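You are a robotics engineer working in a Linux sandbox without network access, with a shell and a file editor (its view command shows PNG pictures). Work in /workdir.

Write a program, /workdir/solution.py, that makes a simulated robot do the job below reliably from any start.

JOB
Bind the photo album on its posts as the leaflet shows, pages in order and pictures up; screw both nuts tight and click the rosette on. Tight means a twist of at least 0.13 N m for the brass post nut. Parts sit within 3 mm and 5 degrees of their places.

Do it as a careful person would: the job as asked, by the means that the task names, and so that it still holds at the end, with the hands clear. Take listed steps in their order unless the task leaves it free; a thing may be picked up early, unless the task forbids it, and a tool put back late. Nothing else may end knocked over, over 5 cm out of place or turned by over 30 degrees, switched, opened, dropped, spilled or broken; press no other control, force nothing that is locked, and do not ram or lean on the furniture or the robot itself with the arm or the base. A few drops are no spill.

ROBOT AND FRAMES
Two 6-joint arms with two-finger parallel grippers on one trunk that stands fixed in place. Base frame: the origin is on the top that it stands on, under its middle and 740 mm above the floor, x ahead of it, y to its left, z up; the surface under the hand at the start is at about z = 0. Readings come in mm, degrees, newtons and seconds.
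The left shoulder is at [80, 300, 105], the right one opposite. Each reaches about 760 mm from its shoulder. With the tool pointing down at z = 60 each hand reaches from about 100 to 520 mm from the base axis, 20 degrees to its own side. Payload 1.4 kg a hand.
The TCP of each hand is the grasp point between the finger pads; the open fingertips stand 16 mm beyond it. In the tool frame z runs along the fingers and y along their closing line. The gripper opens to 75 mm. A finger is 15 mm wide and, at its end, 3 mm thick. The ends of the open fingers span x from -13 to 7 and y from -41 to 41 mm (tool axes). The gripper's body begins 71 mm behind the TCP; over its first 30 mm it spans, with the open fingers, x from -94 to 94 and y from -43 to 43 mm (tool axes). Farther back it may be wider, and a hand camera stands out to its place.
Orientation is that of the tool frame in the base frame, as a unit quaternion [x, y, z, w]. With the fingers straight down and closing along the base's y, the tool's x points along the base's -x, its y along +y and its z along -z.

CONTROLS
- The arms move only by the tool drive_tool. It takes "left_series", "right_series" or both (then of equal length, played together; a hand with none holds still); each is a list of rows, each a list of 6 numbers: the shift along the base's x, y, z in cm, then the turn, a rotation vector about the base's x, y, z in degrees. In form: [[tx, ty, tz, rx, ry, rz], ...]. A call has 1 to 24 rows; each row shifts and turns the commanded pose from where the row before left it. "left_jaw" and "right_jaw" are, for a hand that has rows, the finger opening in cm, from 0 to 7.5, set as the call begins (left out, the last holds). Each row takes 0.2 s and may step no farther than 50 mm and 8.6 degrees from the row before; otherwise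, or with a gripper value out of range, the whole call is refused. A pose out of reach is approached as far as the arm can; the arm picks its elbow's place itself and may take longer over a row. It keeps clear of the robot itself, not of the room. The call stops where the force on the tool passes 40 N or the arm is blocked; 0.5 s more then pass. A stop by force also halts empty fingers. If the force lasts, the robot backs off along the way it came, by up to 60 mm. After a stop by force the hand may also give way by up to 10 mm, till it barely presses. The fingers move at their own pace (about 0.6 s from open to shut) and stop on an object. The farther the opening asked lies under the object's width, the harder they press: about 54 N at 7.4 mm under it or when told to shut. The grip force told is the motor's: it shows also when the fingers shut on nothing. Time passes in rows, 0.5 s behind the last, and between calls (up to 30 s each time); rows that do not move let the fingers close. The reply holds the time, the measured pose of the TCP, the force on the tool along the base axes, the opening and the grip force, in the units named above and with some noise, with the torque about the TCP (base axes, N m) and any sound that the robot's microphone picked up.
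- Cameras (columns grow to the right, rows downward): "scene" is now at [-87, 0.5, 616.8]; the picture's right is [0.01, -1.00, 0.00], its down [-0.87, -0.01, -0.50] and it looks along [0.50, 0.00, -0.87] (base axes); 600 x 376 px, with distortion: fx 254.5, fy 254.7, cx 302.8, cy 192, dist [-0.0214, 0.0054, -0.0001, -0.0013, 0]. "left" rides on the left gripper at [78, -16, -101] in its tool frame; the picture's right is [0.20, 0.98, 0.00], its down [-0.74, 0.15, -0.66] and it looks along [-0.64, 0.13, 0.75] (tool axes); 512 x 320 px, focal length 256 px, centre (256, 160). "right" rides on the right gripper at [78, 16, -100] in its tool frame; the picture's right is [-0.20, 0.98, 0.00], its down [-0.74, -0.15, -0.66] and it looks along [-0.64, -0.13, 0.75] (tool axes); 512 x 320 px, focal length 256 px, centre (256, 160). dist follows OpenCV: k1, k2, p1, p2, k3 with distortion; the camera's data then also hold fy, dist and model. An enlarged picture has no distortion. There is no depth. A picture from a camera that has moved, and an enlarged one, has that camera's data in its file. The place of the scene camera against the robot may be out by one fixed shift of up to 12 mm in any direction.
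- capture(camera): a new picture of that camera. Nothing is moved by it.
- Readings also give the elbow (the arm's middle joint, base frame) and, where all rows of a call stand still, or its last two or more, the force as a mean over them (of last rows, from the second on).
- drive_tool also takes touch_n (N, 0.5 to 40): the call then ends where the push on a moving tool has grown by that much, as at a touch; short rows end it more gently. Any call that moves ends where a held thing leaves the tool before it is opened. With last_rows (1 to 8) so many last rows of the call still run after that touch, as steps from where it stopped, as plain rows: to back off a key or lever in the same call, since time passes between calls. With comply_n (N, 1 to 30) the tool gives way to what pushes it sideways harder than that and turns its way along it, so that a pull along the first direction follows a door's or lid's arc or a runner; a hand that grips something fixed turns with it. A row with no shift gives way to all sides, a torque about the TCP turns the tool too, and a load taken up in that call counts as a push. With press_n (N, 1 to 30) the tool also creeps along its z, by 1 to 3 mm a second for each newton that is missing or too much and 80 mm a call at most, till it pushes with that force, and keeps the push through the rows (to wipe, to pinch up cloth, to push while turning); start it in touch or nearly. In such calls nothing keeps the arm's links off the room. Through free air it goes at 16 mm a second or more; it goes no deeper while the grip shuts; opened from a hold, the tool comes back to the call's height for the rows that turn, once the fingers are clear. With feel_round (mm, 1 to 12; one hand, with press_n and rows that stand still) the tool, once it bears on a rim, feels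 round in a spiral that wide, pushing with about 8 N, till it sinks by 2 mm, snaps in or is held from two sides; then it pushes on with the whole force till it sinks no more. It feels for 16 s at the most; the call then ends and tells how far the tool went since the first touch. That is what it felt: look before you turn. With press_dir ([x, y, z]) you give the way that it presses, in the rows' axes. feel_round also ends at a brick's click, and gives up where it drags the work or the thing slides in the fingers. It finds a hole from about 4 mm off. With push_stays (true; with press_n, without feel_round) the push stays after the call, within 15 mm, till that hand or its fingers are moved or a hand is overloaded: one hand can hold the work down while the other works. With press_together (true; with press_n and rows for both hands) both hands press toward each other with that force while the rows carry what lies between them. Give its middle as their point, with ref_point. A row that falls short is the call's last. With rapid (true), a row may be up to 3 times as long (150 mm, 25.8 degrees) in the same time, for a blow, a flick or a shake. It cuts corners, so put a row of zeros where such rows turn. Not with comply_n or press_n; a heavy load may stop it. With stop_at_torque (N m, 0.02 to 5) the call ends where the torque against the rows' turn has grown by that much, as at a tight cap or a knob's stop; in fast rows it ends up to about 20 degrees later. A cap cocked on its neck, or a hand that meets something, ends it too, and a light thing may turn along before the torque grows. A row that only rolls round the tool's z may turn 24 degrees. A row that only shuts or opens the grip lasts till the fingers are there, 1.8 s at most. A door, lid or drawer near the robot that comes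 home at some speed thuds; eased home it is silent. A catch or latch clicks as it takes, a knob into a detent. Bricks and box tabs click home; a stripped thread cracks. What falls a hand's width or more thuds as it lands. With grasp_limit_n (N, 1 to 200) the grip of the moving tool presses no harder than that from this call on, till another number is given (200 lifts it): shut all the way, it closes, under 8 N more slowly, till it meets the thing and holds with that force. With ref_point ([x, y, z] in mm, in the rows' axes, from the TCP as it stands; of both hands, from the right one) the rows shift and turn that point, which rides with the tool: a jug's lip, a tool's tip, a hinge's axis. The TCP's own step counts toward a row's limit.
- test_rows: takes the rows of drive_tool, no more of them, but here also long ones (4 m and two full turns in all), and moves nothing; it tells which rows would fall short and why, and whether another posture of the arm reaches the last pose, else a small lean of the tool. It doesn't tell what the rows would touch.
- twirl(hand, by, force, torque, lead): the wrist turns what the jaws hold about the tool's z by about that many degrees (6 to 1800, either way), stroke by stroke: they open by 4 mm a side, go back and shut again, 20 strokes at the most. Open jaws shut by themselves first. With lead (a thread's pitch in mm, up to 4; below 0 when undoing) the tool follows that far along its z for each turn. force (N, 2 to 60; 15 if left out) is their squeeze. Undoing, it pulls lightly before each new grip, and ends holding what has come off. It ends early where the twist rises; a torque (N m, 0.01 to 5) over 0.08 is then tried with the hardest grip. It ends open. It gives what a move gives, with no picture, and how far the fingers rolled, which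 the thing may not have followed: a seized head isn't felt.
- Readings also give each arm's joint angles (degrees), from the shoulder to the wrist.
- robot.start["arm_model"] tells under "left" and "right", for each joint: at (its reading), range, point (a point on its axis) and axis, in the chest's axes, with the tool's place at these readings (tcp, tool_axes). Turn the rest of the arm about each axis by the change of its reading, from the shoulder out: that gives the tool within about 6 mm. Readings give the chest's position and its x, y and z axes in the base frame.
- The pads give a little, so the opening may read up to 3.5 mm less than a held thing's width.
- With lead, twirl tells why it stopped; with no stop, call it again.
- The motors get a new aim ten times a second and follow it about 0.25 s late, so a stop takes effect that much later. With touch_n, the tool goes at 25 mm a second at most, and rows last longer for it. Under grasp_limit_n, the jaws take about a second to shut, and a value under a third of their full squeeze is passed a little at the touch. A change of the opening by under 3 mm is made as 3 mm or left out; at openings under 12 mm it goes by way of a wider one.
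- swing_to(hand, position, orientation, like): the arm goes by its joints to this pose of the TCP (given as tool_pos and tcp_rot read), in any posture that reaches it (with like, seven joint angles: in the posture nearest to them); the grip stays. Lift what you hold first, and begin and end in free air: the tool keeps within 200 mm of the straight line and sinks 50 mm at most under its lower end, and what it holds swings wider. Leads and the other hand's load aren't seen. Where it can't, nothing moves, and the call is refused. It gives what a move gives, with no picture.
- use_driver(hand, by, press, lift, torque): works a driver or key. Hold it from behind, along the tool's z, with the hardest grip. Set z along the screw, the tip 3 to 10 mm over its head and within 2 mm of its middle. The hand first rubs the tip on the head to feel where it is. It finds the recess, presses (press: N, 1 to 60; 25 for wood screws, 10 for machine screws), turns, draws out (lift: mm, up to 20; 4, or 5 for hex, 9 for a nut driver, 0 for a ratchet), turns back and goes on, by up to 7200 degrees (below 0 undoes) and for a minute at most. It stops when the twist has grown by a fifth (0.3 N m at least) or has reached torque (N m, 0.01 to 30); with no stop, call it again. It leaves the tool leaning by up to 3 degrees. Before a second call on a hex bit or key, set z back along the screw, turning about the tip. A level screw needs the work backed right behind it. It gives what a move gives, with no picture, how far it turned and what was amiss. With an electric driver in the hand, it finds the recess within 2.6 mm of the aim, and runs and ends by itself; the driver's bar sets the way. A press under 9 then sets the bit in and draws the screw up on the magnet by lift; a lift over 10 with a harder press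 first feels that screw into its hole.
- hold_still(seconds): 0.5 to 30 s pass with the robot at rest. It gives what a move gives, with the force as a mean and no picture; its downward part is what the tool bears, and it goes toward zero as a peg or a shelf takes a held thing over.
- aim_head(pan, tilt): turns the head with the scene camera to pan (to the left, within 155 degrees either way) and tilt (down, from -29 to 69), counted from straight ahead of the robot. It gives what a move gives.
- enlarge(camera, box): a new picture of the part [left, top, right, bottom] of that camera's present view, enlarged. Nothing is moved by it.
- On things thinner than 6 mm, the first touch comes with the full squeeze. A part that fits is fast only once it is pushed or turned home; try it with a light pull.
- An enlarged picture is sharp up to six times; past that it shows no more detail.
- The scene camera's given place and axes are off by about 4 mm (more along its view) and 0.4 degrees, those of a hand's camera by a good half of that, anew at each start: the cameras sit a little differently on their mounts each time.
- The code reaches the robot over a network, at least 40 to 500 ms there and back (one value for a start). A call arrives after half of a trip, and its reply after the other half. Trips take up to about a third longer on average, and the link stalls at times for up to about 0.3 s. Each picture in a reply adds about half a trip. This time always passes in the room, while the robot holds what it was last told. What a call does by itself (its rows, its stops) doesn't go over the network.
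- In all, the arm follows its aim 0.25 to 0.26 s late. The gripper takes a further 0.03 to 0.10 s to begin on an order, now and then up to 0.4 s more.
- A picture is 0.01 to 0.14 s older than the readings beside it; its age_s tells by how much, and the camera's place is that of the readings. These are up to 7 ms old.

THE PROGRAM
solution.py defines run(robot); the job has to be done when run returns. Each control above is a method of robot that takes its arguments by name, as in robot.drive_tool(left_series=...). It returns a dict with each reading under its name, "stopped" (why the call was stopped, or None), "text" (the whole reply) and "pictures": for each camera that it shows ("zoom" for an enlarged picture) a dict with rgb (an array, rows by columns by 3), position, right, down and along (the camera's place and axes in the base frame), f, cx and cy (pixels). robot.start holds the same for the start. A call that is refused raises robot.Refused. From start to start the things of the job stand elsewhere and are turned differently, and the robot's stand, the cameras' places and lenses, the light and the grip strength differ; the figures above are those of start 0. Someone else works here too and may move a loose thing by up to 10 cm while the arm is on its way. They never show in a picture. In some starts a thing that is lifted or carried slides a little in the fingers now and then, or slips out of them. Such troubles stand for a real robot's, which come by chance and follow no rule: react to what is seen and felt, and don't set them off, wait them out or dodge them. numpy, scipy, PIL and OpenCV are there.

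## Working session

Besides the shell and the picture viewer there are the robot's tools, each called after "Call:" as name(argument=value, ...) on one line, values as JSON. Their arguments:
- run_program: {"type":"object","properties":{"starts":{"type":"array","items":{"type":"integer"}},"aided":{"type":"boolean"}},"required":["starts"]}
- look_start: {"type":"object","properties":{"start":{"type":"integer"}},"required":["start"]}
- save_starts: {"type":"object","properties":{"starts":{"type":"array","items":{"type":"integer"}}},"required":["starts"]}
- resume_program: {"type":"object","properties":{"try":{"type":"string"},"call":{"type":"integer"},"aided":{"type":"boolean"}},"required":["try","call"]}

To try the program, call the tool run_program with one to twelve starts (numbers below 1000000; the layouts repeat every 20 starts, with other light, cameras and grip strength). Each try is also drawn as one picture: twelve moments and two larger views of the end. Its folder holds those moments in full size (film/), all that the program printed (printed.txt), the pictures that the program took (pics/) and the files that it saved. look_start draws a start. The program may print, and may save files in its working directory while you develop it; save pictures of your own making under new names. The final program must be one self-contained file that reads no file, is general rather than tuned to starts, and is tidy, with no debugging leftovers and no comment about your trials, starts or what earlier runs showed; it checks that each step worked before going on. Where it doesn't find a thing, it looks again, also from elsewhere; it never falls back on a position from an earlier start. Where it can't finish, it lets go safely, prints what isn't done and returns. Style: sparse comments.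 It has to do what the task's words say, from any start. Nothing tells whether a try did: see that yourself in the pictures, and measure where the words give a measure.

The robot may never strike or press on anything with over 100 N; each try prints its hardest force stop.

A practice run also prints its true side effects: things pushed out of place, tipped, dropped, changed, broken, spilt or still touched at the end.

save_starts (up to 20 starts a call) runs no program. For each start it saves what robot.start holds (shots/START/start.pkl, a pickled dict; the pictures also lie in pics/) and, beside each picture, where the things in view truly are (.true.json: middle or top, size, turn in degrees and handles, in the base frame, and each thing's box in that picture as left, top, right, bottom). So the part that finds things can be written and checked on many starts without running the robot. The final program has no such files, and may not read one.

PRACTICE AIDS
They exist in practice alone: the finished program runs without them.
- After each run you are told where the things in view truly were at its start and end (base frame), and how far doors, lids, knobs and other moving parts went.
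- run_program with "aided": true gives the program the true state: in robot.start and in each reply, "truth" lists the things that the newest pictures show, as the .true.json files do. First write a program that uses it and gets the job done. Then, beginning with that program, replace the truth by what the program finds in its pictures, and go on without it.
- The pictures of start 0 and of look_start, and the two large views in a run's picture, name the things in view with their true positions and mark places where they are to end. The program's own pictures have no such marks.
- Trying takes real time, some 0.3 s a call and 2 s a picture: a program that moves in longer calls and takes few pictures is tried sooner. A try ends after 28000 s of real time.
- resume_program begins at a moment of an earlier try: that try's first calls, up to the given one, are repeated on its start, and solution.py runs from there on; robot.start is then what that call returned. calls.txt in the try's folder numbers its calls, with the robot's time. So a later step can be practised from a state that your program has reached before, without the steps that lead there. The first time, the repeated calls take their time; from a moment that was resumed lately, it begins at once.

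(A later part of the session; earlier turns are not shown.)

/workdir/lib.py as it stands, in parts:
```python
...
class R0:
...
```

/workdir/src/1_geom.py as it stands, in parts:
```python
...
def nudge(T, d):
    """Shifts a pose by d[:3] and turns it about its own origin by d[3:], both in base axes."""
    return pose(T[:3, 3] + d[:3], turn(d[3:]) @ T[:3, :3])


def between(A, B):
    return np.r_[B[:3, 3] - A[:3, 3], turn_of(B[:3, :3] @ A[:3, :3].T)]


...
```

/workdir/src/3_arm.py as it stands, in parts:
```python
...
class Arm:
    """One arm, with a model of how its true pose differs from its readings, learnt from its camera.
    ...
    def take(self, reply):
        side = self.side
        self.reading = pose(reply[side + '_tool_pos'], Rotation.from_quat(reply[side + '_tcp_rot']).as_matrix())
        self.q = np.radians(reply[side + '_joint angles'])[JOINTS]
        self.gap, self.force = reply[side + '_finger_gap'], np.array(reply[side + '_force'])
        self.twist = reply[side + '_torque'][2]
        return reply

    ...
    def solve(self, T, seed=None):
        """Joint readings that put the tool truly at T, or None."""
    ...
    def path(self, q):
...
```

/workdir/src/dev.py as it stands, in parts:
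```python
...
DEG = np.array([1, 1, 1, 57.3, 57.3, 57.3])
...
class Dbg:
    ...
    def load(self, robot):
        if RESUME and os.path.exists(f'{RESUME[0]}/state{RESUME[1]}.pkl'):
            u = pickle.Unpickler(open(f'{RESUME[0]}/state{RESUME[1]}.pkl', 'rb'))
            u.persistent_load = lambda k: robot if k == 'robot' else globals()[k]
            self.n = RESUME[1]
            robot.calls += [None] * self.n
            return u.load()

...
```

```bash
cd /workdir; cat lay.txt; cat runs/022_start0/log.txt; cat lib.py
```

```text
== 0 [0.4, 60.2] [-0.0, -0.0, 105.1] [-8.700e+01  5.000e-01  6.168e+02] [396.7, 297.1, 132.7] [398.2, -297.7, 131.1] []
    blue album page [341.0, 282.0, 23.0] -90.0 0 [19.0, 26.0] []
    brass post nut [143.0, 143.0, 7.0] 139.0 0 [0.0, 14.0] []
    brass post nut [187.0, 244.0, 10.0] -90.0 90 [-3.0, 23.0] []
    brown spacer strip [255.0, -108.0, 21.0] -90.0 0 [19.0, 23.0] []
    brown spacer strip [305.0, -108.0, 21.0] -90.0 0 [19.0, 23.0] []
    brown spacer strip [355.0, -108.0, 21.0] -90.0 0 [19.0, 23.0] []
    brown spacer strip [455.0, 87.0, 21.0] -90.0 0 [19.0, 23.0] []
    brown spacer strip [505.0, 87.0, 21.0] -90.0 0 [19.0, 23.0] []
    green album page [254.0, 282.0, 23.0] -90.0 0 [19.0, 26.0] []
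    heart block [344.0, -282.0, 21.0] -89.0 0 [9.0, 32.0] []
    letter e block [418.0, -282.0, 21.0] -93.0 0 [9.0, 32.0] []
    orange album page [428.0, -108.0, 23.0] -90.0 0 [19.0, 26.0] []
    pink album page [515.0, 282.0, 23.0] -90.0 0 [19.0, 26.0] []
    red rosette stud [239.0, 66.0, 15.0] -153.0 0 [9.0, 21.0] []
    teal front cover [428.0, 282.0, 24.0] -90.0 0 [19.0, 29.0] []
    yellow album page [515.0, -108.0, 23.0] -90.0 0 [19.0, 26.0] []
== 1 [19.4, 52.5] [0.2, -0.1, 104.9] [-81.9  27.5 627.4] [398.1, 297.3, 135.2] [399.3, -298.1, 130.9] []
    blue album page [341.0, 282.0, 23.0] -90.0 0 [19.0, 26.0] []
    brass post nut [406.0, 42.0, 16.0] -19.0 0 [9.0, 23.0] []
    brass post nut [417.0, 146.0, 16.0] 123.0 0 [9.0, 23.0] []
    brown spacer strip [255.0, -108.0, 21.0] -90.0 0 [19.0, 23.0] []
    brown spacer strip [305.0, -108.0, 21.0] -90.0 0 [19.0, 23.0] []
    brown spacer strip [355.0, -108.0, 21.0] -90.0 0 [19.0, 23.0] []
    brown spacer strip [455.0, 87.0, 21.0] -90.0 0 [19.0, 23.0] []
    brown spacer strip [505.0, 87.0, 21.0] -90.0 0 [19.0, 23.0] []
    green album page [254.0, 282.0, 23.0] -90.0 0 [19.0, 26.0] []
    heart block [344.0, -282.0, 21.0] -89.0 0 [9.0, 32.0] []
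    letter e block [418.0, -282.0, 21.0] -93.0 0 [9.0, 32.0] []
    orange album page [428.0, -108.0, 23.0] -90.0 0 [19.0, 26.0] []
    pink album page [515.0, 282.0, 23.0] -90.0 0 [19.0, 26.0] []
    red rosette stud [162.0, -58.0, 6.0] -163.0 0 [0.0, 12.0] []
    teal front cover [428.0, 282.0, 24.0] -90.0 0 [19.0, 29.0] []
    yellow album page [515.0, -108.0, 23.0] -90.0 0 [19.0, 26.0] []
== 2 [25.8, 47.7] [-0.0, 0.0, 105.0] [-80.8  38.3 634.5] [397.8, 297.0, 132.0] [398.5, -297.7, 131.1] []
    blue album page [341.0, 282.0, 23.0] -90.0 0 [19.0, 26.0] []
    brass post nut [136.0, 124.0, 7.0] -26.0 0 [0.0, 14.0] []
    brass post nut [273.0, 5.0, 16.0] 86.0 0 [9.0, 23.0] []
    brown spacer strip [255.0, -108.0, 21.0] -90.0 0 [19.0, 23.0] []
    brown spacer strip [305.0, -108.0, 21.0] -90.0 0 [19.0, 23.0] []
    brown spacer strip [355.0, -108.0, 21.0] -90.0 0 [19.0, 23.0] []
    brown spacer strip [455.0, 87.0, 21.0] -90.0 0 [19.0, 23.0] []
    brown spacer strip [505.0, 87.0, 21.0] -90.0 0 [19.0, 23.0] []
    green album page [254.0, 282.0, 23.0] -90.0 0 [19.0, 26.0] []
    heart block [344.0, -282.0, 21.0] -89.0 0 [9.0, 32.0] []
    letter e block [418.0, -282.0, 21.0] -93.0 0 [9.0, 32.0] []
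    orange album page [428.0, -108.0, 23.0] -90.0 0 [19.0, 26.0] []
    pink album page [515.0, 282.0, 23.0] -90.0 0 [19.0, 26.0] []
    red rosette stud [217.0, 64.0, 15.0] 91.0 0 [9.0, 21.0] []
    teal front cover [428.0, 282.0, 24.0] -90.0 0 [19.0, 29.0] []
    yellow album page [515.0, -108.0, 23.0] -90.0 0 [19.0, 26.0] []
== 3 [24.9, 49.3] [0.1, 0.1, 104.9] [-81.8  36.3 632. ] [398.9, 296.9, 131.6] [398.0, -297.5, 130.9] []
    blue album page [341.0, 282.0, 23.0] -90.0 0 [19.0, 26.0] []
    brass post nut [217.0, 35.0, 16.0] -146.0 0 [9.0, 23.0] []
    brass post nut [218.0, -8.0, 16.0] 121.0 0 [9.0, 23.0] []
    brown spacer strip [255.0, -108.0, 21.0] -90.0 0 [19.0, 23.0] []
    brown spacer strip [305.0, -108.0, 21.0] -90.0 0 [19.0, 23.0] []
    brown spacer strip [355.0, -108.0, 21.0] -90.0 0 [19.0, 23.0] []
    brown spacer strip [455.0, 87.0, 21.0] -90.0 0 [19.0, 23.0] []
    brown spacer strip [505.0, 87.0, 21.0] -90.0 0 [19.0, 23.0] []
    green album page [254.0, 282.0, 23.0] -90.0 0 [19.0, 26.0] []
    heart block [344.0, -282.0, 21.0] -89.0 0 [9.0, 32.0] []
    letter e block [418.0, -282.0, 21.0] -93.0 0 [9.0, 32.0] []
    orange album page [428.0, -108.0, 23.0] -90.0 0 [19.0, 26.0] []
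    pink album page [515.0, 282.0, 23.0] -90.0 0 [19.0, 26.0] []
    red rosette stud [132.0, 161.0, 6.0] 73.0 0 [0.0, 12.0] []
    teal front cover [428.0, 282.0, 24.0] -90.0 0 [19.0, 29.0] []
    yellow album page [515.0, -108.0, 23.0] -90.0 0 [19.0, 26.0] []
== 4 [4.7, 59.2] [-0.1, 0.2, 105.0] [-86.    6.2 618. ] [399.0, 297.0, 126.7] [397.8, -297.4, 131.0] []
    blue album page [341.0, 282.0, 23.0] -90.0 0 [19.0, 26.0] []
    brass post nut [139.0, -68.0, 7.0] -41.0 0 [0.0, 14.0] []
    brass post nut [202.0, -13.0, 16.0] 118.0 0 [9.0, 23.0] []
    brown spacer strip [255.0, -108.0, 21.0] -90.0 0 [19.0, 23.0] []
    brown spacer strip [305.0, -108.0, 21.0] -90.0 0 [19.0, 23.0] []
    brown spacer strip [355.0, -108.0, 21.0] -90.0 0 [19.0, 23.0] []
    brown spacer strip [455.0, 87.0, 21.0] -90.0 0 [19.0, 23.0] []
    brown spacer strip [505.0, 87.0, 21.0] -90.0 0 [19.0, 23.0] []
    green album page [254.0, 282.0, 23.0] -90.0 0 [19.0, 26.0] []
    heart block [344.0, -282.0, 21.0] -89.0 0 [9.0, 32.0] []
    letter e block [418.0, -282.0, 21.0] -93.0 0 [9.0, 32.0] []
    orange album page [428.0, -108.0, 23.0] -90.0 0 [19.0, 26.0] []
    pink album page [515.0, 282.0, 23.0] -90.0 0 [19.0, 26.0] []
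    red rosette stud [195.0, 83.0, 13.0] 104.0 36 [-2.0, 28.0] []
    teal front cover [428.0, 282.0, 24.0] -90.0 0 [19.0, 29.0] []
    yellow album page [515.0, -108.0, 23.0] -90.0 0 [19.0, 26.0] []
== 5 [23.3, 56.5] [-0.0, -0.0, 104.8] [-88.5  30.9 621.8] [398.2, 297.3, 135.8] [399.4, -297.5, 131.0] []
    blue album page [341.0, 282.0, 23.0] -90.0 0 [19.0, 26.0] []
    brass post nut [123.0, -18.0, 7.0] 163.0 0 [0.0, 14.0] []
    brass post nut [147.0, 60.0, 7.0] 19.0 0 [0.0, 14.0] []
    brown spacer strip [255.0, -108.0, 21.0] -90.0 0 [19.0, 23.0] []
    brown spacer strip [305.0, -108.0, 21.0] -90.0 0 [19.0, 23.0] []
    brown spacer strip [355.0, -108.0, 21.0] -90.0 0 [19.0, 23.0] []
    brown spacer strip [455.0, 87.0, 21.0] -90.0 0 [19.0, 23.0] []
    brown spacer strip [505.0, 87.0, 21.0] -90.0 0 [19.0, 23.0] []
    green album page [254.0, 282.0, 23.0] -90.0 0 [19.0, 26.0] []
    heart block [344.0, -282.0, 21.0] -89.0 0 [9.0, 32.0] []
    letter e block [418.0, -282.0, 21.0] -93.0 0 [9.0, 32.0] []
    orange album page [428.0, -108.0, 23.0] -90.0 0 [19.0, 26.0] []
    pink album page [515.0, 282.0, 23.0] -90.0 0 [19.0, 26.0] []
    red rosette stud [236.0, 22.0, 15.0] 78.0 0 [9.0, 21.0] []
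    teal front cover [428.0, 282.0, 24.0] -90.0 0 [19.0, 29.0] []
    yellow album page [515.0, -108.0, 23.0] -90.0 0 [19.0, 26.0] []
== 6 [18.3, 62.4] [0.0, 0.0, 105.0] [-93.6  22.  614. ] [397.2, 297.8, 122.1] [399.4, -297.9, 131.1] []
    blue album page [341.0, 382.0, 23.0] -90.0 0 [19.0, 26.0] []
    brass post nut [91.0, 82.0, 7.0] 12.0 0 [0.0, 14.0] []
    brass post nut [239.0, 256.0, 16.0] 104.0 0 [9.0, 23.0] []
    brown spacer strip [255.0, -8.0, 21.0] -90.0 0 [19.0, 23.0] []
    brown spacer strip [305.0, -8.0, 21.0] -90.0 0 [19.0, 23.0] []
    brown spacer strip [355.0, -8.0, 21.0] -90.0 0 [19.0, 23.0] []
    brown spacer strip [455.0, 187.0, 21.0] -90.0 0 [19.0, 23.0] []
    brown spacer strip [505.0, 187.0, 21.0] -90.0 0 [19.0, 23.0] []
    green album page [254.0, 382.0, 23.0] -90.0 0 [19.0, 26.0] []
    letter t block [344.0, -257.0, 21.0] -87.0 0 [9.0, 32.0] []
    letter w block [418.0, -257.0, 21.0] -91.0 0 [9.0, 32.0] []
    orange album page [428.0, -8.0, 23.0] -90.0 0 [19.0, 26.0] []
    pink album page [515.0, 382.0, 23.0] -90.0 0 [19.0, 26.0] []
    red rosette stud [175.0, 58.0, 6.0] 102.0 0 [0.0, 12.0] []
    teal front cover [428.0, 382.0, 24.0] -90.0 0 [19.0, 29.0] []
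    yellow album page [515.0, -8.0, 23.0] -90.0 0 [19.0, 26.0] []
== 7 [4.3, 56.1] [-0.1, -0.1, 105.1] [-81.9   5.9 622.3] [397.9, 297.0, 137.3] [397.8, -297.3, 131.0] []
    blue album page [341.0, 282.0, 23.0] -90.0 0 [19.0, 26.0] []
    brass post nut [102.0, 176.0, 7.0] 30.0 0 [0.0, 14.0] []
    brass post nut [233.0, 161.0, 16.0] 57.0 0 [9.0, 23.0] []
    brown spacer strip [255.0, -108.0, 21.0] -90.0 0 [19.0, 23.0] []
    brown spacer strip [305.0, -108.0, 21.0] -90.0 0 [19.0, 23.0] []
    brown spacer strip [355.0, -108.0, 21.0] -90.0 0 [19.0, 23.0] []
    brown spacer strip [455.0, 87.0, 21.0] -90.0 0 [19.0, 23.0] []
    brown spacer strip [505.0, 87.0, 21.0] -90.0 0 [19.0, 23.0] []
    green album page [254.0, 282.0, 23.0] -90.0 0 [19.0, 26.0] []
    heart block [344.0, -282.0, 21.0] -89.0 0 [9.0, 32.0] []
    letter e block [418.0, -282.0, 21.0] -93.0 0 [9.0, 32.0] []
    orange album page [428.0, -108.0, 23.0] -90.0 0 [19.0, 26.0] []
    pink album page [515.0, 282.0, 23.0] -90.0 0 [19.0, 26.0] []
    red rosette stud [116.0, 55.0, 6.0] -49.0 0 [0.0, 12.0] []
    teal front cover [428.0, 282.0, 24.0] -90.0 0 [19.0, 29.0] []
    yellow album page [515.0, -108.0, 23.0] -90.0 0 [19.0, 26.0] []
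== 8 [23.0, 55.4] [0.1, 0.1, 105.2] [-87.1  31.  623.3] [397.0, 297.2, 132.1] [398.5, -298.0, 131.2] []
    blue album page [291.0, 332.0, 23.0] -90.0 0 [19.0, 26.0] []
    brass post nut [98.0, 20.0, 7.0] 13.0 0 [0.0, 14.0] []
    brass post nut [235.0, 187.0, 16.0] 126.0 0 [9.0, 23.0] []
    brown spacer strip [205.0, -58.0, 21.0] -90.0 0 [19.0, 23.0] []
    brown spacer strip [255.0, -58.0, 21.0] -90.0 0 [19.0, 23.0] []
    brown spacer strip [305.0, -58.0, 21.0] -90.0 0 [19.0, 23.0] []
    brown spacer strip [405.0, 137.0, 21.0] -90.0 0 [19.0, 23.0] []
    brown spacer strip [455.0, 137.0, 21.0] -90.0 0 [19.0, 23.0] []
    green album page [204.0, 332.0, 23.0] -90.0 0 [19.0, 26.0] []
    letter n block [442.0, -307.0, 21.0] -95.0 0 [9.0, 32.0] []
    letter w block [368.0, -307.0, 21.0] -91.0 0 [9.0, 32.0] []
    orange album page [378.0, -58.0, 23.0] -90.0 0 [19.0, 26.0] []
    pink album page [465.0, 332.0, 23.0] -90.0 0 [19.0, 26.0] []
    red rosette stud [151.0, 46.0, 15.0] -76.0 0 [9.0, 21.0] []
    teal front cover [378.0, 332.0, 24.0] -90.0 0 [19.0, 29.0] []
    yellow album page [465.0, -58.0, 23.0] -90.0 0 [19.0, 26.0] []
== 9 [25.0, 49.0] [0.1, 0.1, 104.9] [-81.6  36.6 632.5] [399.9, 297.3, 117.1] [399.1, -298.1, 130.9] []
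    blue album page [291.0, 332.0, 23.0] -90.0 0 [19.0, 26.0] []
    brass post nut [162.0, 134.0, 16.0] 23.0 0 [9.0, 23.0] []
    brass post nut [231.0, 200.0, 16.0] -19.0 0 [9.0, 23.0] []
    brown spacer strip [205.0, -58.0, 21.0] -90.0 0 [19.0, 23.0] []
    brown spacer strip [255.0, -58.0, 21.0] -90.0 0 [19.0, 23.0] []
    brown spacer strip [305.0, -58.0, 21.0] -90.0 0 [19.0, 23.0] []
    brown spacer strip [405.0, 137.0, 21.0] -90.0 0 [19.0, 23.0] []
    brown spacer strip [455.0, 137.0, 21.0] -90.0 0 [19.0, 23.0] []
    green album page [204.0, 332.0, 23.0] -90.0 0 [19.0, 26.0] []
    letter n block [442.0, -307.0, 21.0] -95.0 0 [9.0, 32.0] []
    letter w block [368.0, -307.0, 21.0] -91.0 0 [9.0, 32.0] []
    orange album page [378.0, -58.0, 23.0] -90.0 0 [19.0, 26.0] []
    pink album page [465.0, 332.0, 23.0] -90.0 0 [19.0, 26.0] []
    red rosette stud [365.0, 198.0, 15.0] 31.0 0 [9.0, 21.0] []
    teal front cover [378.0, 332.0, 24.0] -90.0 0 [19.0, 29.0] []
    yellow album page [465.0, -58.0, 23.0] -90.0 0 [19.0, 26.0] []
== 10 [42.1, 53.3] [-0.0, 0.0, 104.9] [-99.4  54.8 626.2] [158.4, 539.9, 131.6] [398.8, -297.5, 131.0] []
    blue album page [341.0, 482.0, 23.0] -90.0 0 [19.0, 26.0] []
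    brass post nut [74.0, 446.0, 7.0] -21.0 0 [0.0, 14.0] []
    brass post nut [298.0, 345.0, 16.0] -178.0 0 [9.0, 23.0] []
    brown spacer strip [255.0, 92.0, 21.0] -90.0 0 [19.0, 23.0] []
    brown spacer strip [305.0, 92.0, 21.0] -90.0 0 [19.0, 23.0] []
    brown spacer strip [355.0, 92.0, 21.0] -90.0 0 [19.0, 23.0] []
    brown spacer strip [455.0, 287.0, 21.0] -90.0 0 [19.0, 23.0] []
    brown spacer strip [505.0, 287.0, 21.0] -90.0 0 [19.0, 23.0] []
    green album page [254.0, 482.0, 23.0] -90.0 0 [19.0, 26.0] []
    green project board [380.0, -317.0, 9.0] -90.0 0 [0.0, 17.0] []
    iron chase [350.0, -317.0, 17.0] -90.0 0 [9.0, 25.0] []
    orange album page [428.0, 92.0, 23.0] -90.0 0 [19.0, 26.0] []
    pink album page [515.0, 482.0, 23.0] -90.0 0 [19.0, 26.0] []
    red rosette stud [291.0, 289.0, 15.0] 30.0 0 [9.0, 21.0] []
    teal front cover [428.0, 482.0, 24.0] -90.0 0 [19.0, 29.0] []
    yellow album page [515.0, 92.0, 23.0] -90.0 0 [19.0, 26.0] []
== 11 [18.1, 51.7] [0.0, -0.1, 105.1] [-80.5  25.9 628.5] [397.7, 297.3, 131.2] [399.9, -297.8, 131.1] []
    blue album page [341.0, 282.0, 23.0] -90.0 0 [19.0, 26.0] []
    brass post nut [187.0, -126.0, 10.0] 91.0 90 [-5.0, 25.0] []
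    brass post nut [277.0, 97.0, 16.0] -40.0 0 [9.0, 23.0] []
    brown spacer strip [255.0, -108.0, 21.0] -90.0 0 [19.0, 23.0] []
    brown spacer strip [305.0, -108.0, 21.0] -90.0 0 [19.0, 23.0] []
    brown spacer strip [355.0, -108.0, 21.0] -90.0 0 [19.0, 23.0] []
    brown spacer strip [455.0, 87.0, 21.0] -90.0 0 [19.0, 23.0] []
    brown spacer strip [505.0, 87.0, 21.0] -90.0 0 [19.0, 23.0] []
    green album page [254.0, 282.0, 23.0] -90.0 0 [19.0, 26.0] []
    heart block [344.0, -282.0, 21.0] -89.0 0 [9.0, 32.0] []
    letter e block [418.0, -282.0, 21.0] -93.0 0 [9.0, 32.0] []
    orange album page [428.0, -108.0, 23.0] -90.0 0 [19.0, 26.0] []
    pink album page [515.0, 282.0, 23.0] -90.0 0 [19.0, 26.0] []
    red rosette stud [410.0, 146.0, 15.0] -8.0 0 [9.0, 21.0] []
    teal front cover [428.0, 282.0, 24.0] -90.0 0 [19.0, 29.0] []
    yellow album page [515.0, -108.0, 23.0] -90.0 0 [19.0, 26.0] []
== 12 [20.4, 46.8] [0.1, -0.1, 105.0] [-76.7  31.  635.9] [397.9, 297.1, 132.5] [399.0, -297.4, 131.4] []
    blue album page [341.0, 282.0, 23.0] -90.0 0 [19.0, 26.0] []
    brass post nut [204.0, -148.0, 16.0] -167.0 0 [9.0, 23.0] []
    brass post nut [206.0, -13.0, 16.0] 26.0 0 [9.0, 23.0] []
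    brown spacer strip [255.0, -108.0, 21.0] -90.0 0 [19.0, 23.0] []
    brown spacer strip [305.0, -108.0, 21.0] -90.0 0 [19.0, 23.0] []
    brown spacer strip [355.0, -108.0, 21.0] -90.0 0 [19.0, 23.0] []
    brown spacer strip [455.0, 87.0, 21.0] -90.0 0 [19.0, 23.0] []
    brown spacer strip [505.0, 87.0, 21.0] -90.0 0 [19.0, 23.0] []
    green album page [254.0, 282.0, 23.0] -90.0 0 [19.0, 26.0] []
    heart block [344.0, -282.0, 21.0] -89.0 0 [9.0, 32.0] []
    letter e block [418.0, -282.0, 21.0] -93.0 0 [9.0, 32.0] []
    orange album page [428.0, -108.0, 23.0] -90.0 0 [19.0, 26.0] []
    pink album page [515.0, 282.0, 23.0] -90.0 0 [19.0, 26.0] []
    red rosette stud [192.0, 183.0, 12.0] -130.0 28 [-3.0, 26.0] []
    teal front cover [428.0, 282.0, 24.0] -90.0 0 [19.0, 29.0] []
    yellow album page [515.0, -108.0, 23.0] -90.0 0 [19.0, 26.0] []
== 13 [24.0, 58.3] [0.1, -0.1, 105.0] [-91.   30.8 619.3] [399.1, 297.2, 123.9] [398.1, -297.6, 131.3] []
    blue album page [341.0, 282.0, 23.0] -90.0 0 [19.0, 26.0] []
    brass post nut [177.0, 243.0, 7.0] -30.0 0 [0.0, 14.0] []
    brass post nut [272.0, 76.0, 16.0] 33.0 0 [9.0, 23.0] []
    brown spacer strip [255.0, -108.0, 21.0] -90.0 0 [19.0, 23.0] []
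    brown spacer strip [305.0, -108.0, 21.0] -90.0 0 [19.0, 23.0] []
    brown spacer strip [355.0, -108.0, 21.0] -90.0 0 [19.0, 23.0] []
    brown spacer strip [455.0, 87.0, 21.0] -90.0 0 [19.0, 23.0] []
    brown spacer strip [505.0, 87.0, 21.0] -90.0 0 [19.0, 23.0] []
    green album page [254.0, 282.0, 23.0] -90.0 0 [19.0, 26.0] []
    heart block [344.0, -282.0, 21.0] -89.0 0 [9.0, 32.0] []
    letter e block [418.0, -282.0, 21.0] -93.0 0 [9.0, 32.0] []
    orange album page [428.0, -108.0, 23.0] -90.0 0 [19.0, 26.0] []
    pink album page [515.0, 282.0, 23.0] -90.0 0 [19.0, 26.0] []
    red rosette stud [75.0, -105.0, 6.0] 173.0 0 [0.0, 12.0] []
    teal front cover [428.0, 282.0, 24.0] -90.0 0 [19.0, 29.0] []
    yellow album page [515.0, -108.0, 23.0] -90.0 0 [19.0, 26.0] []
== 14 [2.8, 55.9] [0.0, 0.0, 105.1] [-81.6   3.8 622.5] [399.1, 297.3, 122.3] [399.2, -297.2, 131.2] []
    blue album page [341.0, 332.0, 23.0] -90.0 0 [19.0, 26.0] []
    brass post nut [168.0, 292.0, 7.0] 41.0 180 [0.0, 14.0] []
    brass post nut [250.0, 234.0, 16.0] -1.0 0 [9.0, 23.0] []
    brown spacer strip [255.0, -58.0, 21.0] -90.0 0 [19.0, 23.0] []
    brown spacer strip [305.0, -58.0, 21.0] -90.0 0 [19.0, 23.0] []
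    brown spacer strip [355.0, -58.0, 21.0] -90.0 0 [19.0, 23.0] []
    brown spacer strip [455.0, 137.0, 21.0] -90.0 0 [19.0, 23.0] []
    brown spacer strip [505.0, 137.0, 21.0] -90.0 0 [19.0, 23.0] []
    green album page [254.0, 332.0, 23.0] -90.0 0 [19.0, 26.0] []
    letter t block [344.0, -307.0, 21.0] -87.0 0 [9.0, 32.0] []
    letter w block [418.0, -307.0, 21.0] -91.0 0 [9.0, 32.0] []
    orange album page [428.0, -58.0, 23.0] -90.0 0 [19.0, 26.0] []
    pink album page [515.0, 332.0, 23.0] -90.0 0 [19.0, 26.0] []
    red rosette stud [115.0, 108.0, 6.0] 70.0 0 [0.0, 12.0] []
    teal front cover [428.0, 332.0, 24.0] -90.0 0 [19.0, 29.0] []
    yellow album page [515.0, -58.0, 23.0] -90.0 0 [19.0, 26.0] []
== 15 [4.6, 59.6] [0.0, -0.1, 104.9] [-86.3   5.9 617.7] [398.2, 297.5, 135.2] [397.9, -296.9, 130.6] []
    blue album page [341.0, 282.0, 23.0] -90.0 0 [19.0, 26.0] []
    brass post nut [175.0, 113.0, 7.0] 140.0 0 [0.0, 14.0] []
    brass post nut [286.0, 99.0, 16.0] -144.0 0 [9.0, 23.0] []
    brown spacer strip [255.0, -108.0, 21.0] -90.0 0 [19.0, 23.0] []
    brown spacer strip [305.0, -108.0, 21.0] -90.0 0 [19.0, 23.0] []
    brown spacer strip [355.0, -108.0, 21.0] -90.0 0 [19.0, 23.0] []
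    brown spacer strip [455.0, 87.0, 21.0] -90.0 0 [19.0, 23.0] []
    brown spacer strip [505.0, 87.0, 21.0] -90.0 0 [19.0, 23.0] []
    green album page [254.0, 282.0, 23.0] -90.0 0 [19.0, 26.0] []
    heart block [344.0, -282.0, 21.0] -89.0 0 [9.0, 32.0] []
    letter e block [418.0, -282.0, 21.0] -93.0 0 [9.0, 32.0] []
    orange album page [428.0, -108.0, 23.0] -90.0 0 [19.0, 26.0] []
    pink album page [515.0, 282.0, 23.0] -90.0 0 [19.0, 26.0] []
    red rosette stud [85.0, -94.0, 6.0] 11.0 0 [0.0, 12.0] []
    teal front cover [428.0, 282.0, 24.0] -90.0 0 [19.0, 29.0] []
    yellow album page [515.0, -108.0, 23.0] -90.0 0 [19.0, 26.0] []
== 16 [2.0, 61.6] [-0.1, -0.1, 105.0] [-89.    2.4 615.1] [399.1, 297.4, 131.9] [398.1, -298.1, 131.2] []
    blue album page [341.0, 282.0, 23.0] -90.0 0 [19.0, 26.0] []
    brass post nut [201.0, 14.0, 16.0] 161.0 0 [9.0, 23.0] []
    brass post nut [405.0, 99.0, 16.0] 71.0 0 [9.0, 23.0] []
    brown spacer strip [255.0, -108.0, 21.0] -90.0 0 [19.0, 23.0] []
    brown spacer strip [305.0, -108.0, 21.0] -90.0 0 [19.0, 23.0] []
    brown spacer strip [355.0, -108.0, 21.0] -90.0 0 [19.0, 23.0] []
    brown spacer strip [455.0, 87.0, 21.0] -90.0 0 [19.0, 23.0] []
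    brown spacer strip [505.0, 87.0, 21.0] -90.0 0 [19.0, 23.0] []
    green album page [254.0, 282.0, 23.0] -90.0 0 [19.0, 26.0] []
    heart block [344.0, -282.0, 21.0] -89.0 0 [9.0, 32.0] []
    letter e block [418.0, -282.0, 21.0] -93.0 0 [9.0, 32.0] []
    orange album page [428.0, -108.0, 23.0] -90.0 0 [19.0, 26.0] []
    pink album page [515.0, 282.0, 23.0] -90.0 0 [19.0, 26.0] []
    red rosette stud [82.0, 62.0, 6.0] -62.0 0 [0.0, 12.0] []
    teal front cover [428.0, 282.0, 24.0] -90.0 0 [19.0, 29.0] []
    yellow album page [515.0, -108.0, 23.0] -90.0 0 [19.0, 26.0] []
== 17 [25.5, 59.8] [0.0, 0.2, 104.9] [-93.6  31.7 617.4] [399.1, 297.2, 118.9] [398.5, -297.8, 131.4] []
    blue album page [341.0, 282.0, 23.0] -90.0 0 [19.0, 26.0] []
    brass post nut [187.0, -99.0, 10.0] -88.0 90 [-3.0, 23.0] []
    brass post nut [406.0, 128.0, 16.0] 126.0 0 [9.0, 23.0] []
    brown spacer strip [255.0, -108.0, 21.0] -90.0 0 [19.0, 23.0] []
    brown spacer strip [305.0, -108.0, 21.0] -90.0 0 [19.0, 23.0] []
    brown spacer strip [355.0, -108.0, 21.0] -90.0 0 [19.0, 23.0] []
    brown spacer strip [455.0, 87.0, 21.0] -90.0 0 [19.0, 23.0] []
    brown spacer strip [505.0, 87.0, 21.0] -90.0 0 [19.0, 23.0] []
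    green album page [254.0, 282.0, 23.0] -90.0 0 [19.0, 26.0] []
    heart block [344.0, -282.0, 21.0] -89.0 0 [9.0, 32.0] []
    letter e block [418.0, -282.0, 21.0] -93.0 0 [9.0, 32.0] []
    orange album page [428.0, -108.0, 23.0] -90.0 0 [19.0, 26.0] []
    pink album page [515.0, 282.0, 23.0] -90.0 0 [19.0, 26.0] []
    red rosette stud [144.0, 162.0, 6.0] 116.0 0 [0.0, 12.0] []
    teal front cover [428.0, 282.0, 24.0] -90.0 0 [19.0, 29.0] []
    yellow album page [515.0, -108.0, 23.0] -90.0 0 [19.0, 26.0] []
== 18 [32.5, 55.5] [-0.1, 0.1, 104.9] [-93.4  42.4 623. ] [399.4, 297.7, 131.7] [398.3, -297.5, 131.2] []
    blue album page [341.0, 382.0, 23.0] -90.0 0 [19.0, 26.0] []
    brass post nut [150.0, 266.0, 7.0] -58.0 0 [0.0, 14.0] []
    brass post nut [156.0, -12.0, 7.0] 51.0 0 [0.0, 14.0] []
    brown spacer strip [255.0, -8.0, 21.0] -90.0 0 [19.0, 23.0] []
    brown spacer strip [305.0, -8.0, 21.0] -90.0 0 [19.0, 23.0] []
    brown spacer strip [355.0, -8.0, 21.0] -90.0 0 [19.0, 23.0] []
    brown spacer strip [455.0, 187.0, 21.0] -90.0 0 [19.0, 23.0] []
    brown spacer strip [505.0, 187.0, 21.0] -90.0 0 [19.0, 23.0] []
    green album page [254.0, 382.0, 23.0] -90.0 0 [19.0, 26.0] []
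    letter n block [492.0, -257.0, 21.0] -95.0 0 [9.0, 32.0] []
    letter t block [344.0, -257.0, 21.0] -87.0 0 [9.0, 32.0] []
    letter w block [418.0, -257.0, 21.0] -91.0 0 [9.0, 32.0] []
    orange album page [428.0, -8.0, 23.0] -90.0 0 [19.0, 26.0] []
    pink album page [515.0, 382.0, 23.0] -90.0 0 [19.0, 26.0] []
    teal front cover [428.0, 382.0, 24.0] -90.0 0 [19.0, 29.0] []
    yellow album page [515.0, -8.0, 23.0] -90.0 0 [19.0, 26.0] []
== 19 [10.2, 50.3] [-0.1, -0.1, 105.1] [-76.1  15.1 630.6] [400.0, 297.5, 109.6] [398.8, -298.2, 131.4] []
    blue album page [291.0, 332.0, 23.0] -90.0 0 [19.0, 26.0] []
    brass post nut [244.0, 171.0, 16.0] -116.0 0 [9.0, 23.0] []
    brass post nut [490.0, 120.0, 16.0] 123.0 0 [9.0, 23.0] []
    brown spacer strip [205.0, -58.0, 21.0] -90.0 0 [19.0, 23.0] []
    brown spacer strip [255.0, -58.0, 21.0] -90.0 0 [19.0, 23.0] []
    brown spacer strip [305.0, -58.0, 21.0] -90.0 0 [19.0, 23.0] []
    brown spacer strip [405.0, 137.0, 21.0] -90.0 0 [19.0, 23.0] []
    brown spacer strip [455.0, 137.0, 21.0] -90.0 0 [19.0, 23.0] []
    green album page [204.0, 332.0, 23.0] -90.0 0 [19.0, 26.0] []
    letter n block [442.0, -307.0, 21.0] -95.0 0 [9.0, 32.0] []
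    letter w block [368.0, -307.0, 21.0] -91.0 0 [9.0, 32.0] []
    orange album page [378.0, -58.0, 23.0] -90.0 0 [19.0, 26.0] []
    pink album page [465.0, 332.0, 23.0] -90.0 0 [19.0, 26.0] []
    red rosette stud [158.0, -92.0, 15.0] -63.0 0 [9.0, 21.0] []
    teal front cover [378.0, 332.0, 24.0] -90.0 0 [19.0, 29.0] []
    yellow album page [465.0, -58.0, 23.0] -90.0 0 [19.0, 26.0] []
[592 0s] range -138.93 61.07
[593 663s] down None [381.15  39.6   76.65] -105.1 19.5 32.5 [ 3.6 -4.2  6.2] [0.01, 0.13, 0.05]
[594 664s] first None [380.84  39.92  76.21] -138.73 19.5 31.4 [-1.   0.4  4.8] [-0.12, -0.02, 0.01]
[595 666s] open None [380.74  39.69  75.59] -138.73 33.5 0.1 [-0.9  0.9  0.9] [0.02, 0.02, 0.05]
[597 673s] back None [380.66  40.46  71.79] 60.35 33.5 0.1 [0.  0.6 2. ] [0.02, -0.01, -0.07]
[598 673s] locate left 0 (108, 0.59)
[598 673s] cam left miss [-0.22  1.84  2.47  0.31  0.01  0.19] sd [0.93 0.76 0.66]
[599 674s] fix None [379.01  38.96  73.93] 60.86 33.5 0.1 [-3.1  3.5 -0.2] [0.02, -0.04, -0.04]
[600 677s] shut None [378.23  37.16  74.4 ] 61.2 20.2 13.6 [-2.6  3.3 -0.1] [-0.07, 0.0, 0.01]
[602 685s] TURN None [383.77  42.9   73.49] -138.34 20.2 13.2 [ 3.3 -2.   5.3] [0.05, 0.04, 0.08]
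[603 685s] nut [ 0.12 -0.05 -9.85] (11, 0.31)
[604 687s] open None [385.27  40.61  73.68] -138.48 33.0 0.1 [-0.6  2.4  1.6] [0.03, -0.06, 0.04]
[606 694s] back None [386.23  43.21  74.01] 60.73 33.0 0.2 [1.5 2.2 3.8] [0.07, -0.08, -0.06]
[610 699s] fix None [376.57  38.81  72.89] 61.25 33.2 0.3 [-2.2 -1.9  2.7] [0.01, 0.02, 0.05]
[611 701s] shut None [379.04  39.21  72.92] 61.21 20.6 9.0 [-1.7 -1.   2.5] [-0.02, 0.03, 0.04]
[613 712s] TURN None [385.67  46.28  73.  ] -138.17 20.2 6.8 [ 2.3 -3.9  7.1] [0.03, 0.1, 0.1]
[614 712s] nut [ 0.15 -0.06 -8.79] (10, 0.24)
[615 714s] open None [388.24  43.64  73.43] -139.15 33.0 0.0 [ 2.8 -3.4  7.2] [-0.02, 0.08, 0.04]
[617 721s] back None [374.84  42.74  72.96] 60.46 33.0 0.1 [ 3.4 -1.3  4.8] [-0.01, -0.01, -0.07]
[621 726s] fix None [380.25  39.2   73.52] 61.22 33.2 0.3 [-4.4  2.2  2. ] [0.13, 0.04, 0.0]
[622 728s] shut None [380.15  38.21  73.38] 61.21 20.4 13.9 [-3.7  2.8  0.8] [-0.01, -0.02, 0.01]
[623 736s]    reply left stopped in row 24 (left hand): the torque grew by the amount asked; the commanded pose is now the measured one {'stopped in row 24 (left hand)': 'the torque grew by the amount asked; the commanded pose is now the measured one'}
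[623 736s] TURN stopped in row 24 (left hand): the torque grew by the amount asked; the commanded pose is now the measured one [385.6   45.32  73.89] -113.97 20.4 13.8 [-3.8  3.9 -1.9] [0.0, -0.03, 0.01]
[624 736s] nut [ 0.35 -0.15 -6.66] (18, 0.21)
[624 736s] SAVED 624
import pickle,numpy as np,cv2,sys
G={'__name__':'s'};exec(compile(open('/workdir/solution.py').read(),'solution.py','exec'),G)
globals().update({k:v for k,v in G.items() if not k.startswith('__')})
class R0:
    start=pickle.load(open('/workdir/shots/0/start.pkl','rb'))
    class Refused(Exception):pass
def state(run,n):
    u=pickle.Unpickler(open(f'/workdir/runs/{run}/state{n}.pkl','rb'));u.persistent_load=lambda k:R0 if k=='robot' else G[k]
    return u.load()
```

```bash
cd /workdir && tail -12 runs/021_start0/log.txt | cut -c1-420; ls runs/022_start0; tail -5 runs/021_start0/calls.txt | cut -c1-300; cat /tmp/an.py
```

```text
[587 658s] down None {"left joints allow a turn about the tool's z of": [50.0, -180.0]} [378.9   38.68  80.84] 74.43 19.5 [ 0.6 -1.4  0.5] [0.0, 0.02, -0.01]
[588 658s]    own [ 0.52  0.33 -0.07  0.02 -0.07  0.04] (143, 0.62)
[589 658s]    track [-0.02  0.01  0.06  0.09  0.09  0.  ] (25, 0.41) (28, 0.5) in hand [1.26 0.6  9.08] miss [-0.97 -0.   -2.77] lean 0.96 [ 0.6 -1.4  0.5]
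[590 660s] down None {"left joints allow a turn about the tool's z of": [50.0, -180.0]} [380.3   39.38  77.83] 74.63 19.5 [ 1. -1.  0.] [0.02, -0.02, 0.02]
[591 660s]    own [ 0.05 -0.02 -0.09  0.04 -0.01  0.26] (137, 0.59)
[592 660s]    track [-0.13  0.19  0.23 -0.09  0.1  -0.08] (23, 0.38) (26, 0.47) in hand [1.43 0.44 8.85] miss [-0.13  0.23 -5.77] lean 0.89 [ 1. -1.  0.]
[592 660s] SAVED 592
[593 687s] twirl the arm has no room for the strokes {'fingers rolled': 33.0, 'strokes': 4} [379.08  37.56  80.34] 16.92 19.9 [ 2.5 -1.7  1.1] [0.01, 0.03, 0.01]
[594 687s] nut [ 0.  0. -4.] (0, 0.0)
[595 722s] twirl the arm has no room for the strokes {'fingers rolled': 57.0, 'strokes': 4} [377.93  37.11  79.88] 16.45 19.7 [1.  0.6 0.2] [-0.09, 0.01, 0.01]
[596 722s] nut [ 0.  0. -4.] (0, 0.0)
[596 722s] SAVED 596
calls.txt
film
film.png
log.txt
pics
printed.txt
rec.pkl
solution.py
state624.pkl
592 660.9 s enlarge
593 686.9 s twirl
594 687.2 s enlarge
595 722.0 s twirl
596 722.4 s enlarge
import pickle,numpy as np,sys
G={'__name__':'s'};exec(open('/workdir/solution.py').read(),G)
globals().update({k:G[k] for k in 'Arm nudge between pose inv'.split()})
rec=pickle.load(open(f'/workdir/runs/{sys.argv[1]}/rec.pkl','rb'))
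class R: start=rec[0]
arms={s:Arm(R,s) for s in('left','right')}
lo,hi=int(sys.argv[2]),int(sys.argv[3])
cmd={s:a.reading.copy() for s,a in arms.items()}
np.set_printoptions(precision=2,suppress=True,linewidth=200,formatter={'float':lambda v:f'{v:5.2f}'})
for n,(name,kw,r) in enumerate(rec[1:],1):
    if name!='drive_tool' or 'refused' in r: continue
    for s,a in arms.items():
        rows=kw.get(s+'_series')
        q0,T0=a.q.copy(),a.reading.copy()
        a.take(r)
        if rows:
            rows=np.array(rows)
            c0=cmd[s]
            for row in rows: cmd[s]=nudge(cmd[s],np.r_[row[:3]*10,np.radians(row[3:])])
            if lo<=n<=hi:
                qa,qb=a.solve(c0,q0),a.solve(cmd[s],a.q)
                print(n,s[0],len(rows),'cmd',rows.sum(0)[:3]*10,'got',between(T0,a.reading)[:3],'dq',np.degrees(qb-qa),'got',np.degrees(a.q-q0),'off',np.degrees(qb-a.q))
```

```bash
cd /workdir && cat > /tmp/an2.py <<'E'
import pickle,numpy as np,sys
sys.path.insert(0,'/workdir')
from lib import *
rec=pickle.load(open(f'/workdir/runs/{sys.argv[1]}/rec.pkl','rb'))
side=sys.argv[4] if len(sys.argv)>4 else 'left'
a=Arm(R0,side)
lo,hi=int(sys.argv[2]),int(sys.argv[3])
np.set_printoptions(precision=2,suppress=True,linewidth=200,formatter={'float':lambda v:f'{v:5.2f}'})
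cmd=None
for n,c in enumerate(rec[1:],1):
    if c is None: continue
    name,kw,r=c
    if name!='drive_tool' or 'refused' in r: continue
    rows=kw.get(side+'_series')
    a.take(r)
    if not rows: continue
    if cmd is None or r['stopped']: cmd=a.reading.copy(); continue
    for row in np.array(rows): cmd=nudge(cmd,np.r_[row[:3]*10,np.radians(row[3:])])
    if lo<=n<=hi:
        qb=a.solve(cmd,a.q)
        print(n,len(rows),'off',between(a.reading,cmd)*DEG,'q',np.degrees(a.q).round(),'offq',None if qb is None else np.degrees(qb-a.q),[v for k,v in r.items() if 'allow' in k])
E
python3 /tmp/an2.py 022_start0 590 625
```

```text
594 5 off [ 1.24 -0.93 -0.55 -0.25  0.24 -0.18] q [46.00 32.00 76.00 75.00 90.00 -93.00] offq [-0.13  0.22 -0.19 -0.04 -0.28 -0.40] [[20.0, -220.0]]
595 2 off [ 1.34 -0.73  0.05 -0.36  0.20 -0.18] q [46.00 32.00 76.00 75.00 90.00 -93.00] offq [-0.23  0.12 -0.19 -0.04 -0.28 -0.30] [[20.0, -220.0]]
596 24 off [-0.91 -1.23  1.55  0.22 -0.11  0.47] q [32.00 36.00 69.00 77.00 89.00 71.00] offq [ 0.28 -0.15 -0.19  0.25  0.16  0.81] [[200.0, -40.0]]
597 3 off [ 0.06 -1.64  1.74 -0.30 -0.10  0.54] q [32.00 32.00 76.00 74.00 89.00 93.00] offq [ 0.00 -0.08 -0.10 -0.04 -0.31  0.54] [[220.0, -20.0]]
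599 2 off [-0.36 -1.78  1.33 -0.41  0.09  0.63] q [33.00 32.00 77.00 74.00 89.00 94.00] offq [ 0.06 -0.11 -0.08  0.05 -0.36  0.69] [[220.0, -20.0]]
600 2 off [ 0.44  0.02  0.83  0.07 -0.28  0.26] q [33.00 32.00 77.00 74.00 88.00 94.00] offq [ 0.07 -0.21  0.12 -0.16  0.14  0.29] [[220.0, -20.0]]
601 24 off [-2.03 -3.27  0.53 -0.99  1.19 -0.03] q [46.00 36.00 70.00 77.00 91.00 -70.00] offq [-0.14  0.33 -0.99  0.74 -1.57 -0.22] [[40.0, -200.0]]
602 3 off [-2.83 -2.73  0.36 -1.00  1.50 -0.24] q [46.00 32.00 76.00 74.00 91.00 -92.00] offq [-0.17  0.13 -0.60  0.62 -1.74 -0.49] [[20.0, -220.0]]
604 2 off [-4.33 -0.43  0.26 -0.67  1.62 -0.10] q [46.00 32.00 76.00 74.00 91.00 -92.00] offq [-0.17  0.03 -0.30  0.92 -1.64 -0.29] [[20.0, -220.0]]
605 24 off [-11.86 -0.83  1.00  0.14  3.07  0.33] q [33.00 34.00 73.00 72.00 89.00 71.00] offq [ 0.31  0.31 -0.28  2.62 -1.62  0.64] [[200.0, -40.0]]
606 3 off [-11.30 -4.00  0.47 -0.64  2.74  0.30] q [32.00 30.00 80.00 70.00 90.00 93.00] offq [ 0.51  0.13  0.10  1.71 -2.12  0.81] [[220.0, -20.0]]
607 2 off [-5.47 -0.06  0.38  0.15  1.64  0.39] q [33.00 32.00 77.00 75.00 87.00 94.00] offq [ 0.09  0.21 -0.18  1.38 -0.78  0.44] [[220.0, -20.0]]
608 2 off [ 0.76  3.47  0.59  0.92 -0.12  0.17] q [33.00 32.00 77.00 75.00 87.00 94.00] offq [-0.22  0.05 -0.38  0.76  0.80  0.16] [[220.0, -20.0]]
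609 2 off [ 3.89  4.80  0.69  1.38 -1.14  0.13] q [33.00 32.00 77.00 75.00 88.00 94.00] offq [-0.16 -0.10 -0.30  0.17  1.83 -0.00] [[220.0, -20.0]]
610 2 off [ 6.72  5.54  1.20  1.89 -1.99 -0.08] q [32.00 32.00 77.00 75.00 88.00 94.00] offq [-0.07 -0.15 -0.57 -0.01  2.67 -0.02] [[220.0, -20.0]]
611 2 off [ 4.22  5.14  1.30  1.62 -1.09 -0.00] q [32.00 32.00 77.00 74.00 88.00 94.00] offq [-0.07  0.05 -0.77  0.69  1.97 -0.02] [[220.0, -20.0]]
612 24 off [ 1.15  1.65 -0.09  0.05  0.48 -0.61] q [44.00 35.00 71.00 76.00 87.00 -72.00] offq [-0.35  0.30 -0.39  0.51 -0.19 -0.90] [[40.0, -200.0]]
613 3 off [ 0.25  1.39 -0.36  0.14  0.64 -0.68] q [44.00 32.00 77.00 74.00 87.00 -94.00] offq [-0.30  0.29 -0.40  0.71 -0.23 -1.01] [[20.0, -220.0]]
615 2 off [-2.35  3.99 -0.56  0.66  1.31  0.29] q [44.00 32.00 77.00 74.00 88.00 -95.00] offq [-0.40  0.39 -0.50  1.51 -0.53 -0.21] [[20.0, -220.0]]
616 24 off [ 6.21  1.79 -0.54  0.74 -1.77  0.87] q [33.00 36.00 71.00 77.00 88.00 72.00] offq [-0.07 -0.24  0.15 -0.97  1.50  0.91] [[200.0, -40.0]]
617 3 off [ 2.18  0.72 -0.16  0.68 -0.65  0.87] q [33.00 31.00 78.00 75.00 89.00 94.00] offq [ 0.10  0.04 -0.24  0.10  0.86  0.92] [[220.0, -20.0]]
618 2 off [ 6.01 -1.74  0.25 -0.16 -1.23  0.85] q [33.00 32.00 77.00 75.00 89.00 94.00] offq [-0.02  0.06 -0.40 -0.86  0.55  0.93] [[220.0, -20.0]]
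619 2 off [ 8.24 -3.21  0.56 -0.66 -1.74  0.83] q [33.00 32.00 77.00 75.00 89.00 94.00] offq [-0.08  0.10 -0.46 -1.49  0.37  0.73] [[220.0, -20.0]]
620 2 off [10.27 -4.27  0.96 -1.06 -2.19  0.80] q [33.00 32.00 77.00 75.00 89.00 94.00] offq [-0.13 -0.06 -0.32 -2.17  0.33  0.64] [[220.0, -20.0]]
621 2 off [ 9.40 -3.94  0.97 -1.04 -1.99  0.67] q [32.00 32.00 77.00 74.00 89.00 94.00] offq [-0.09 -0.00 -0.32 -1.92  0.25  0.55] [[220.0, -20.0]]
622 2 off [ 9.50 -2.94  1.17 -0.63 -2.01  0.66] q [32.00 32.00 77.00 74.00 88.00 94.00] offq [-0.09  0.19 -0.62 -1.62  0.55  0.55] [[220.0, -20.0]]
```

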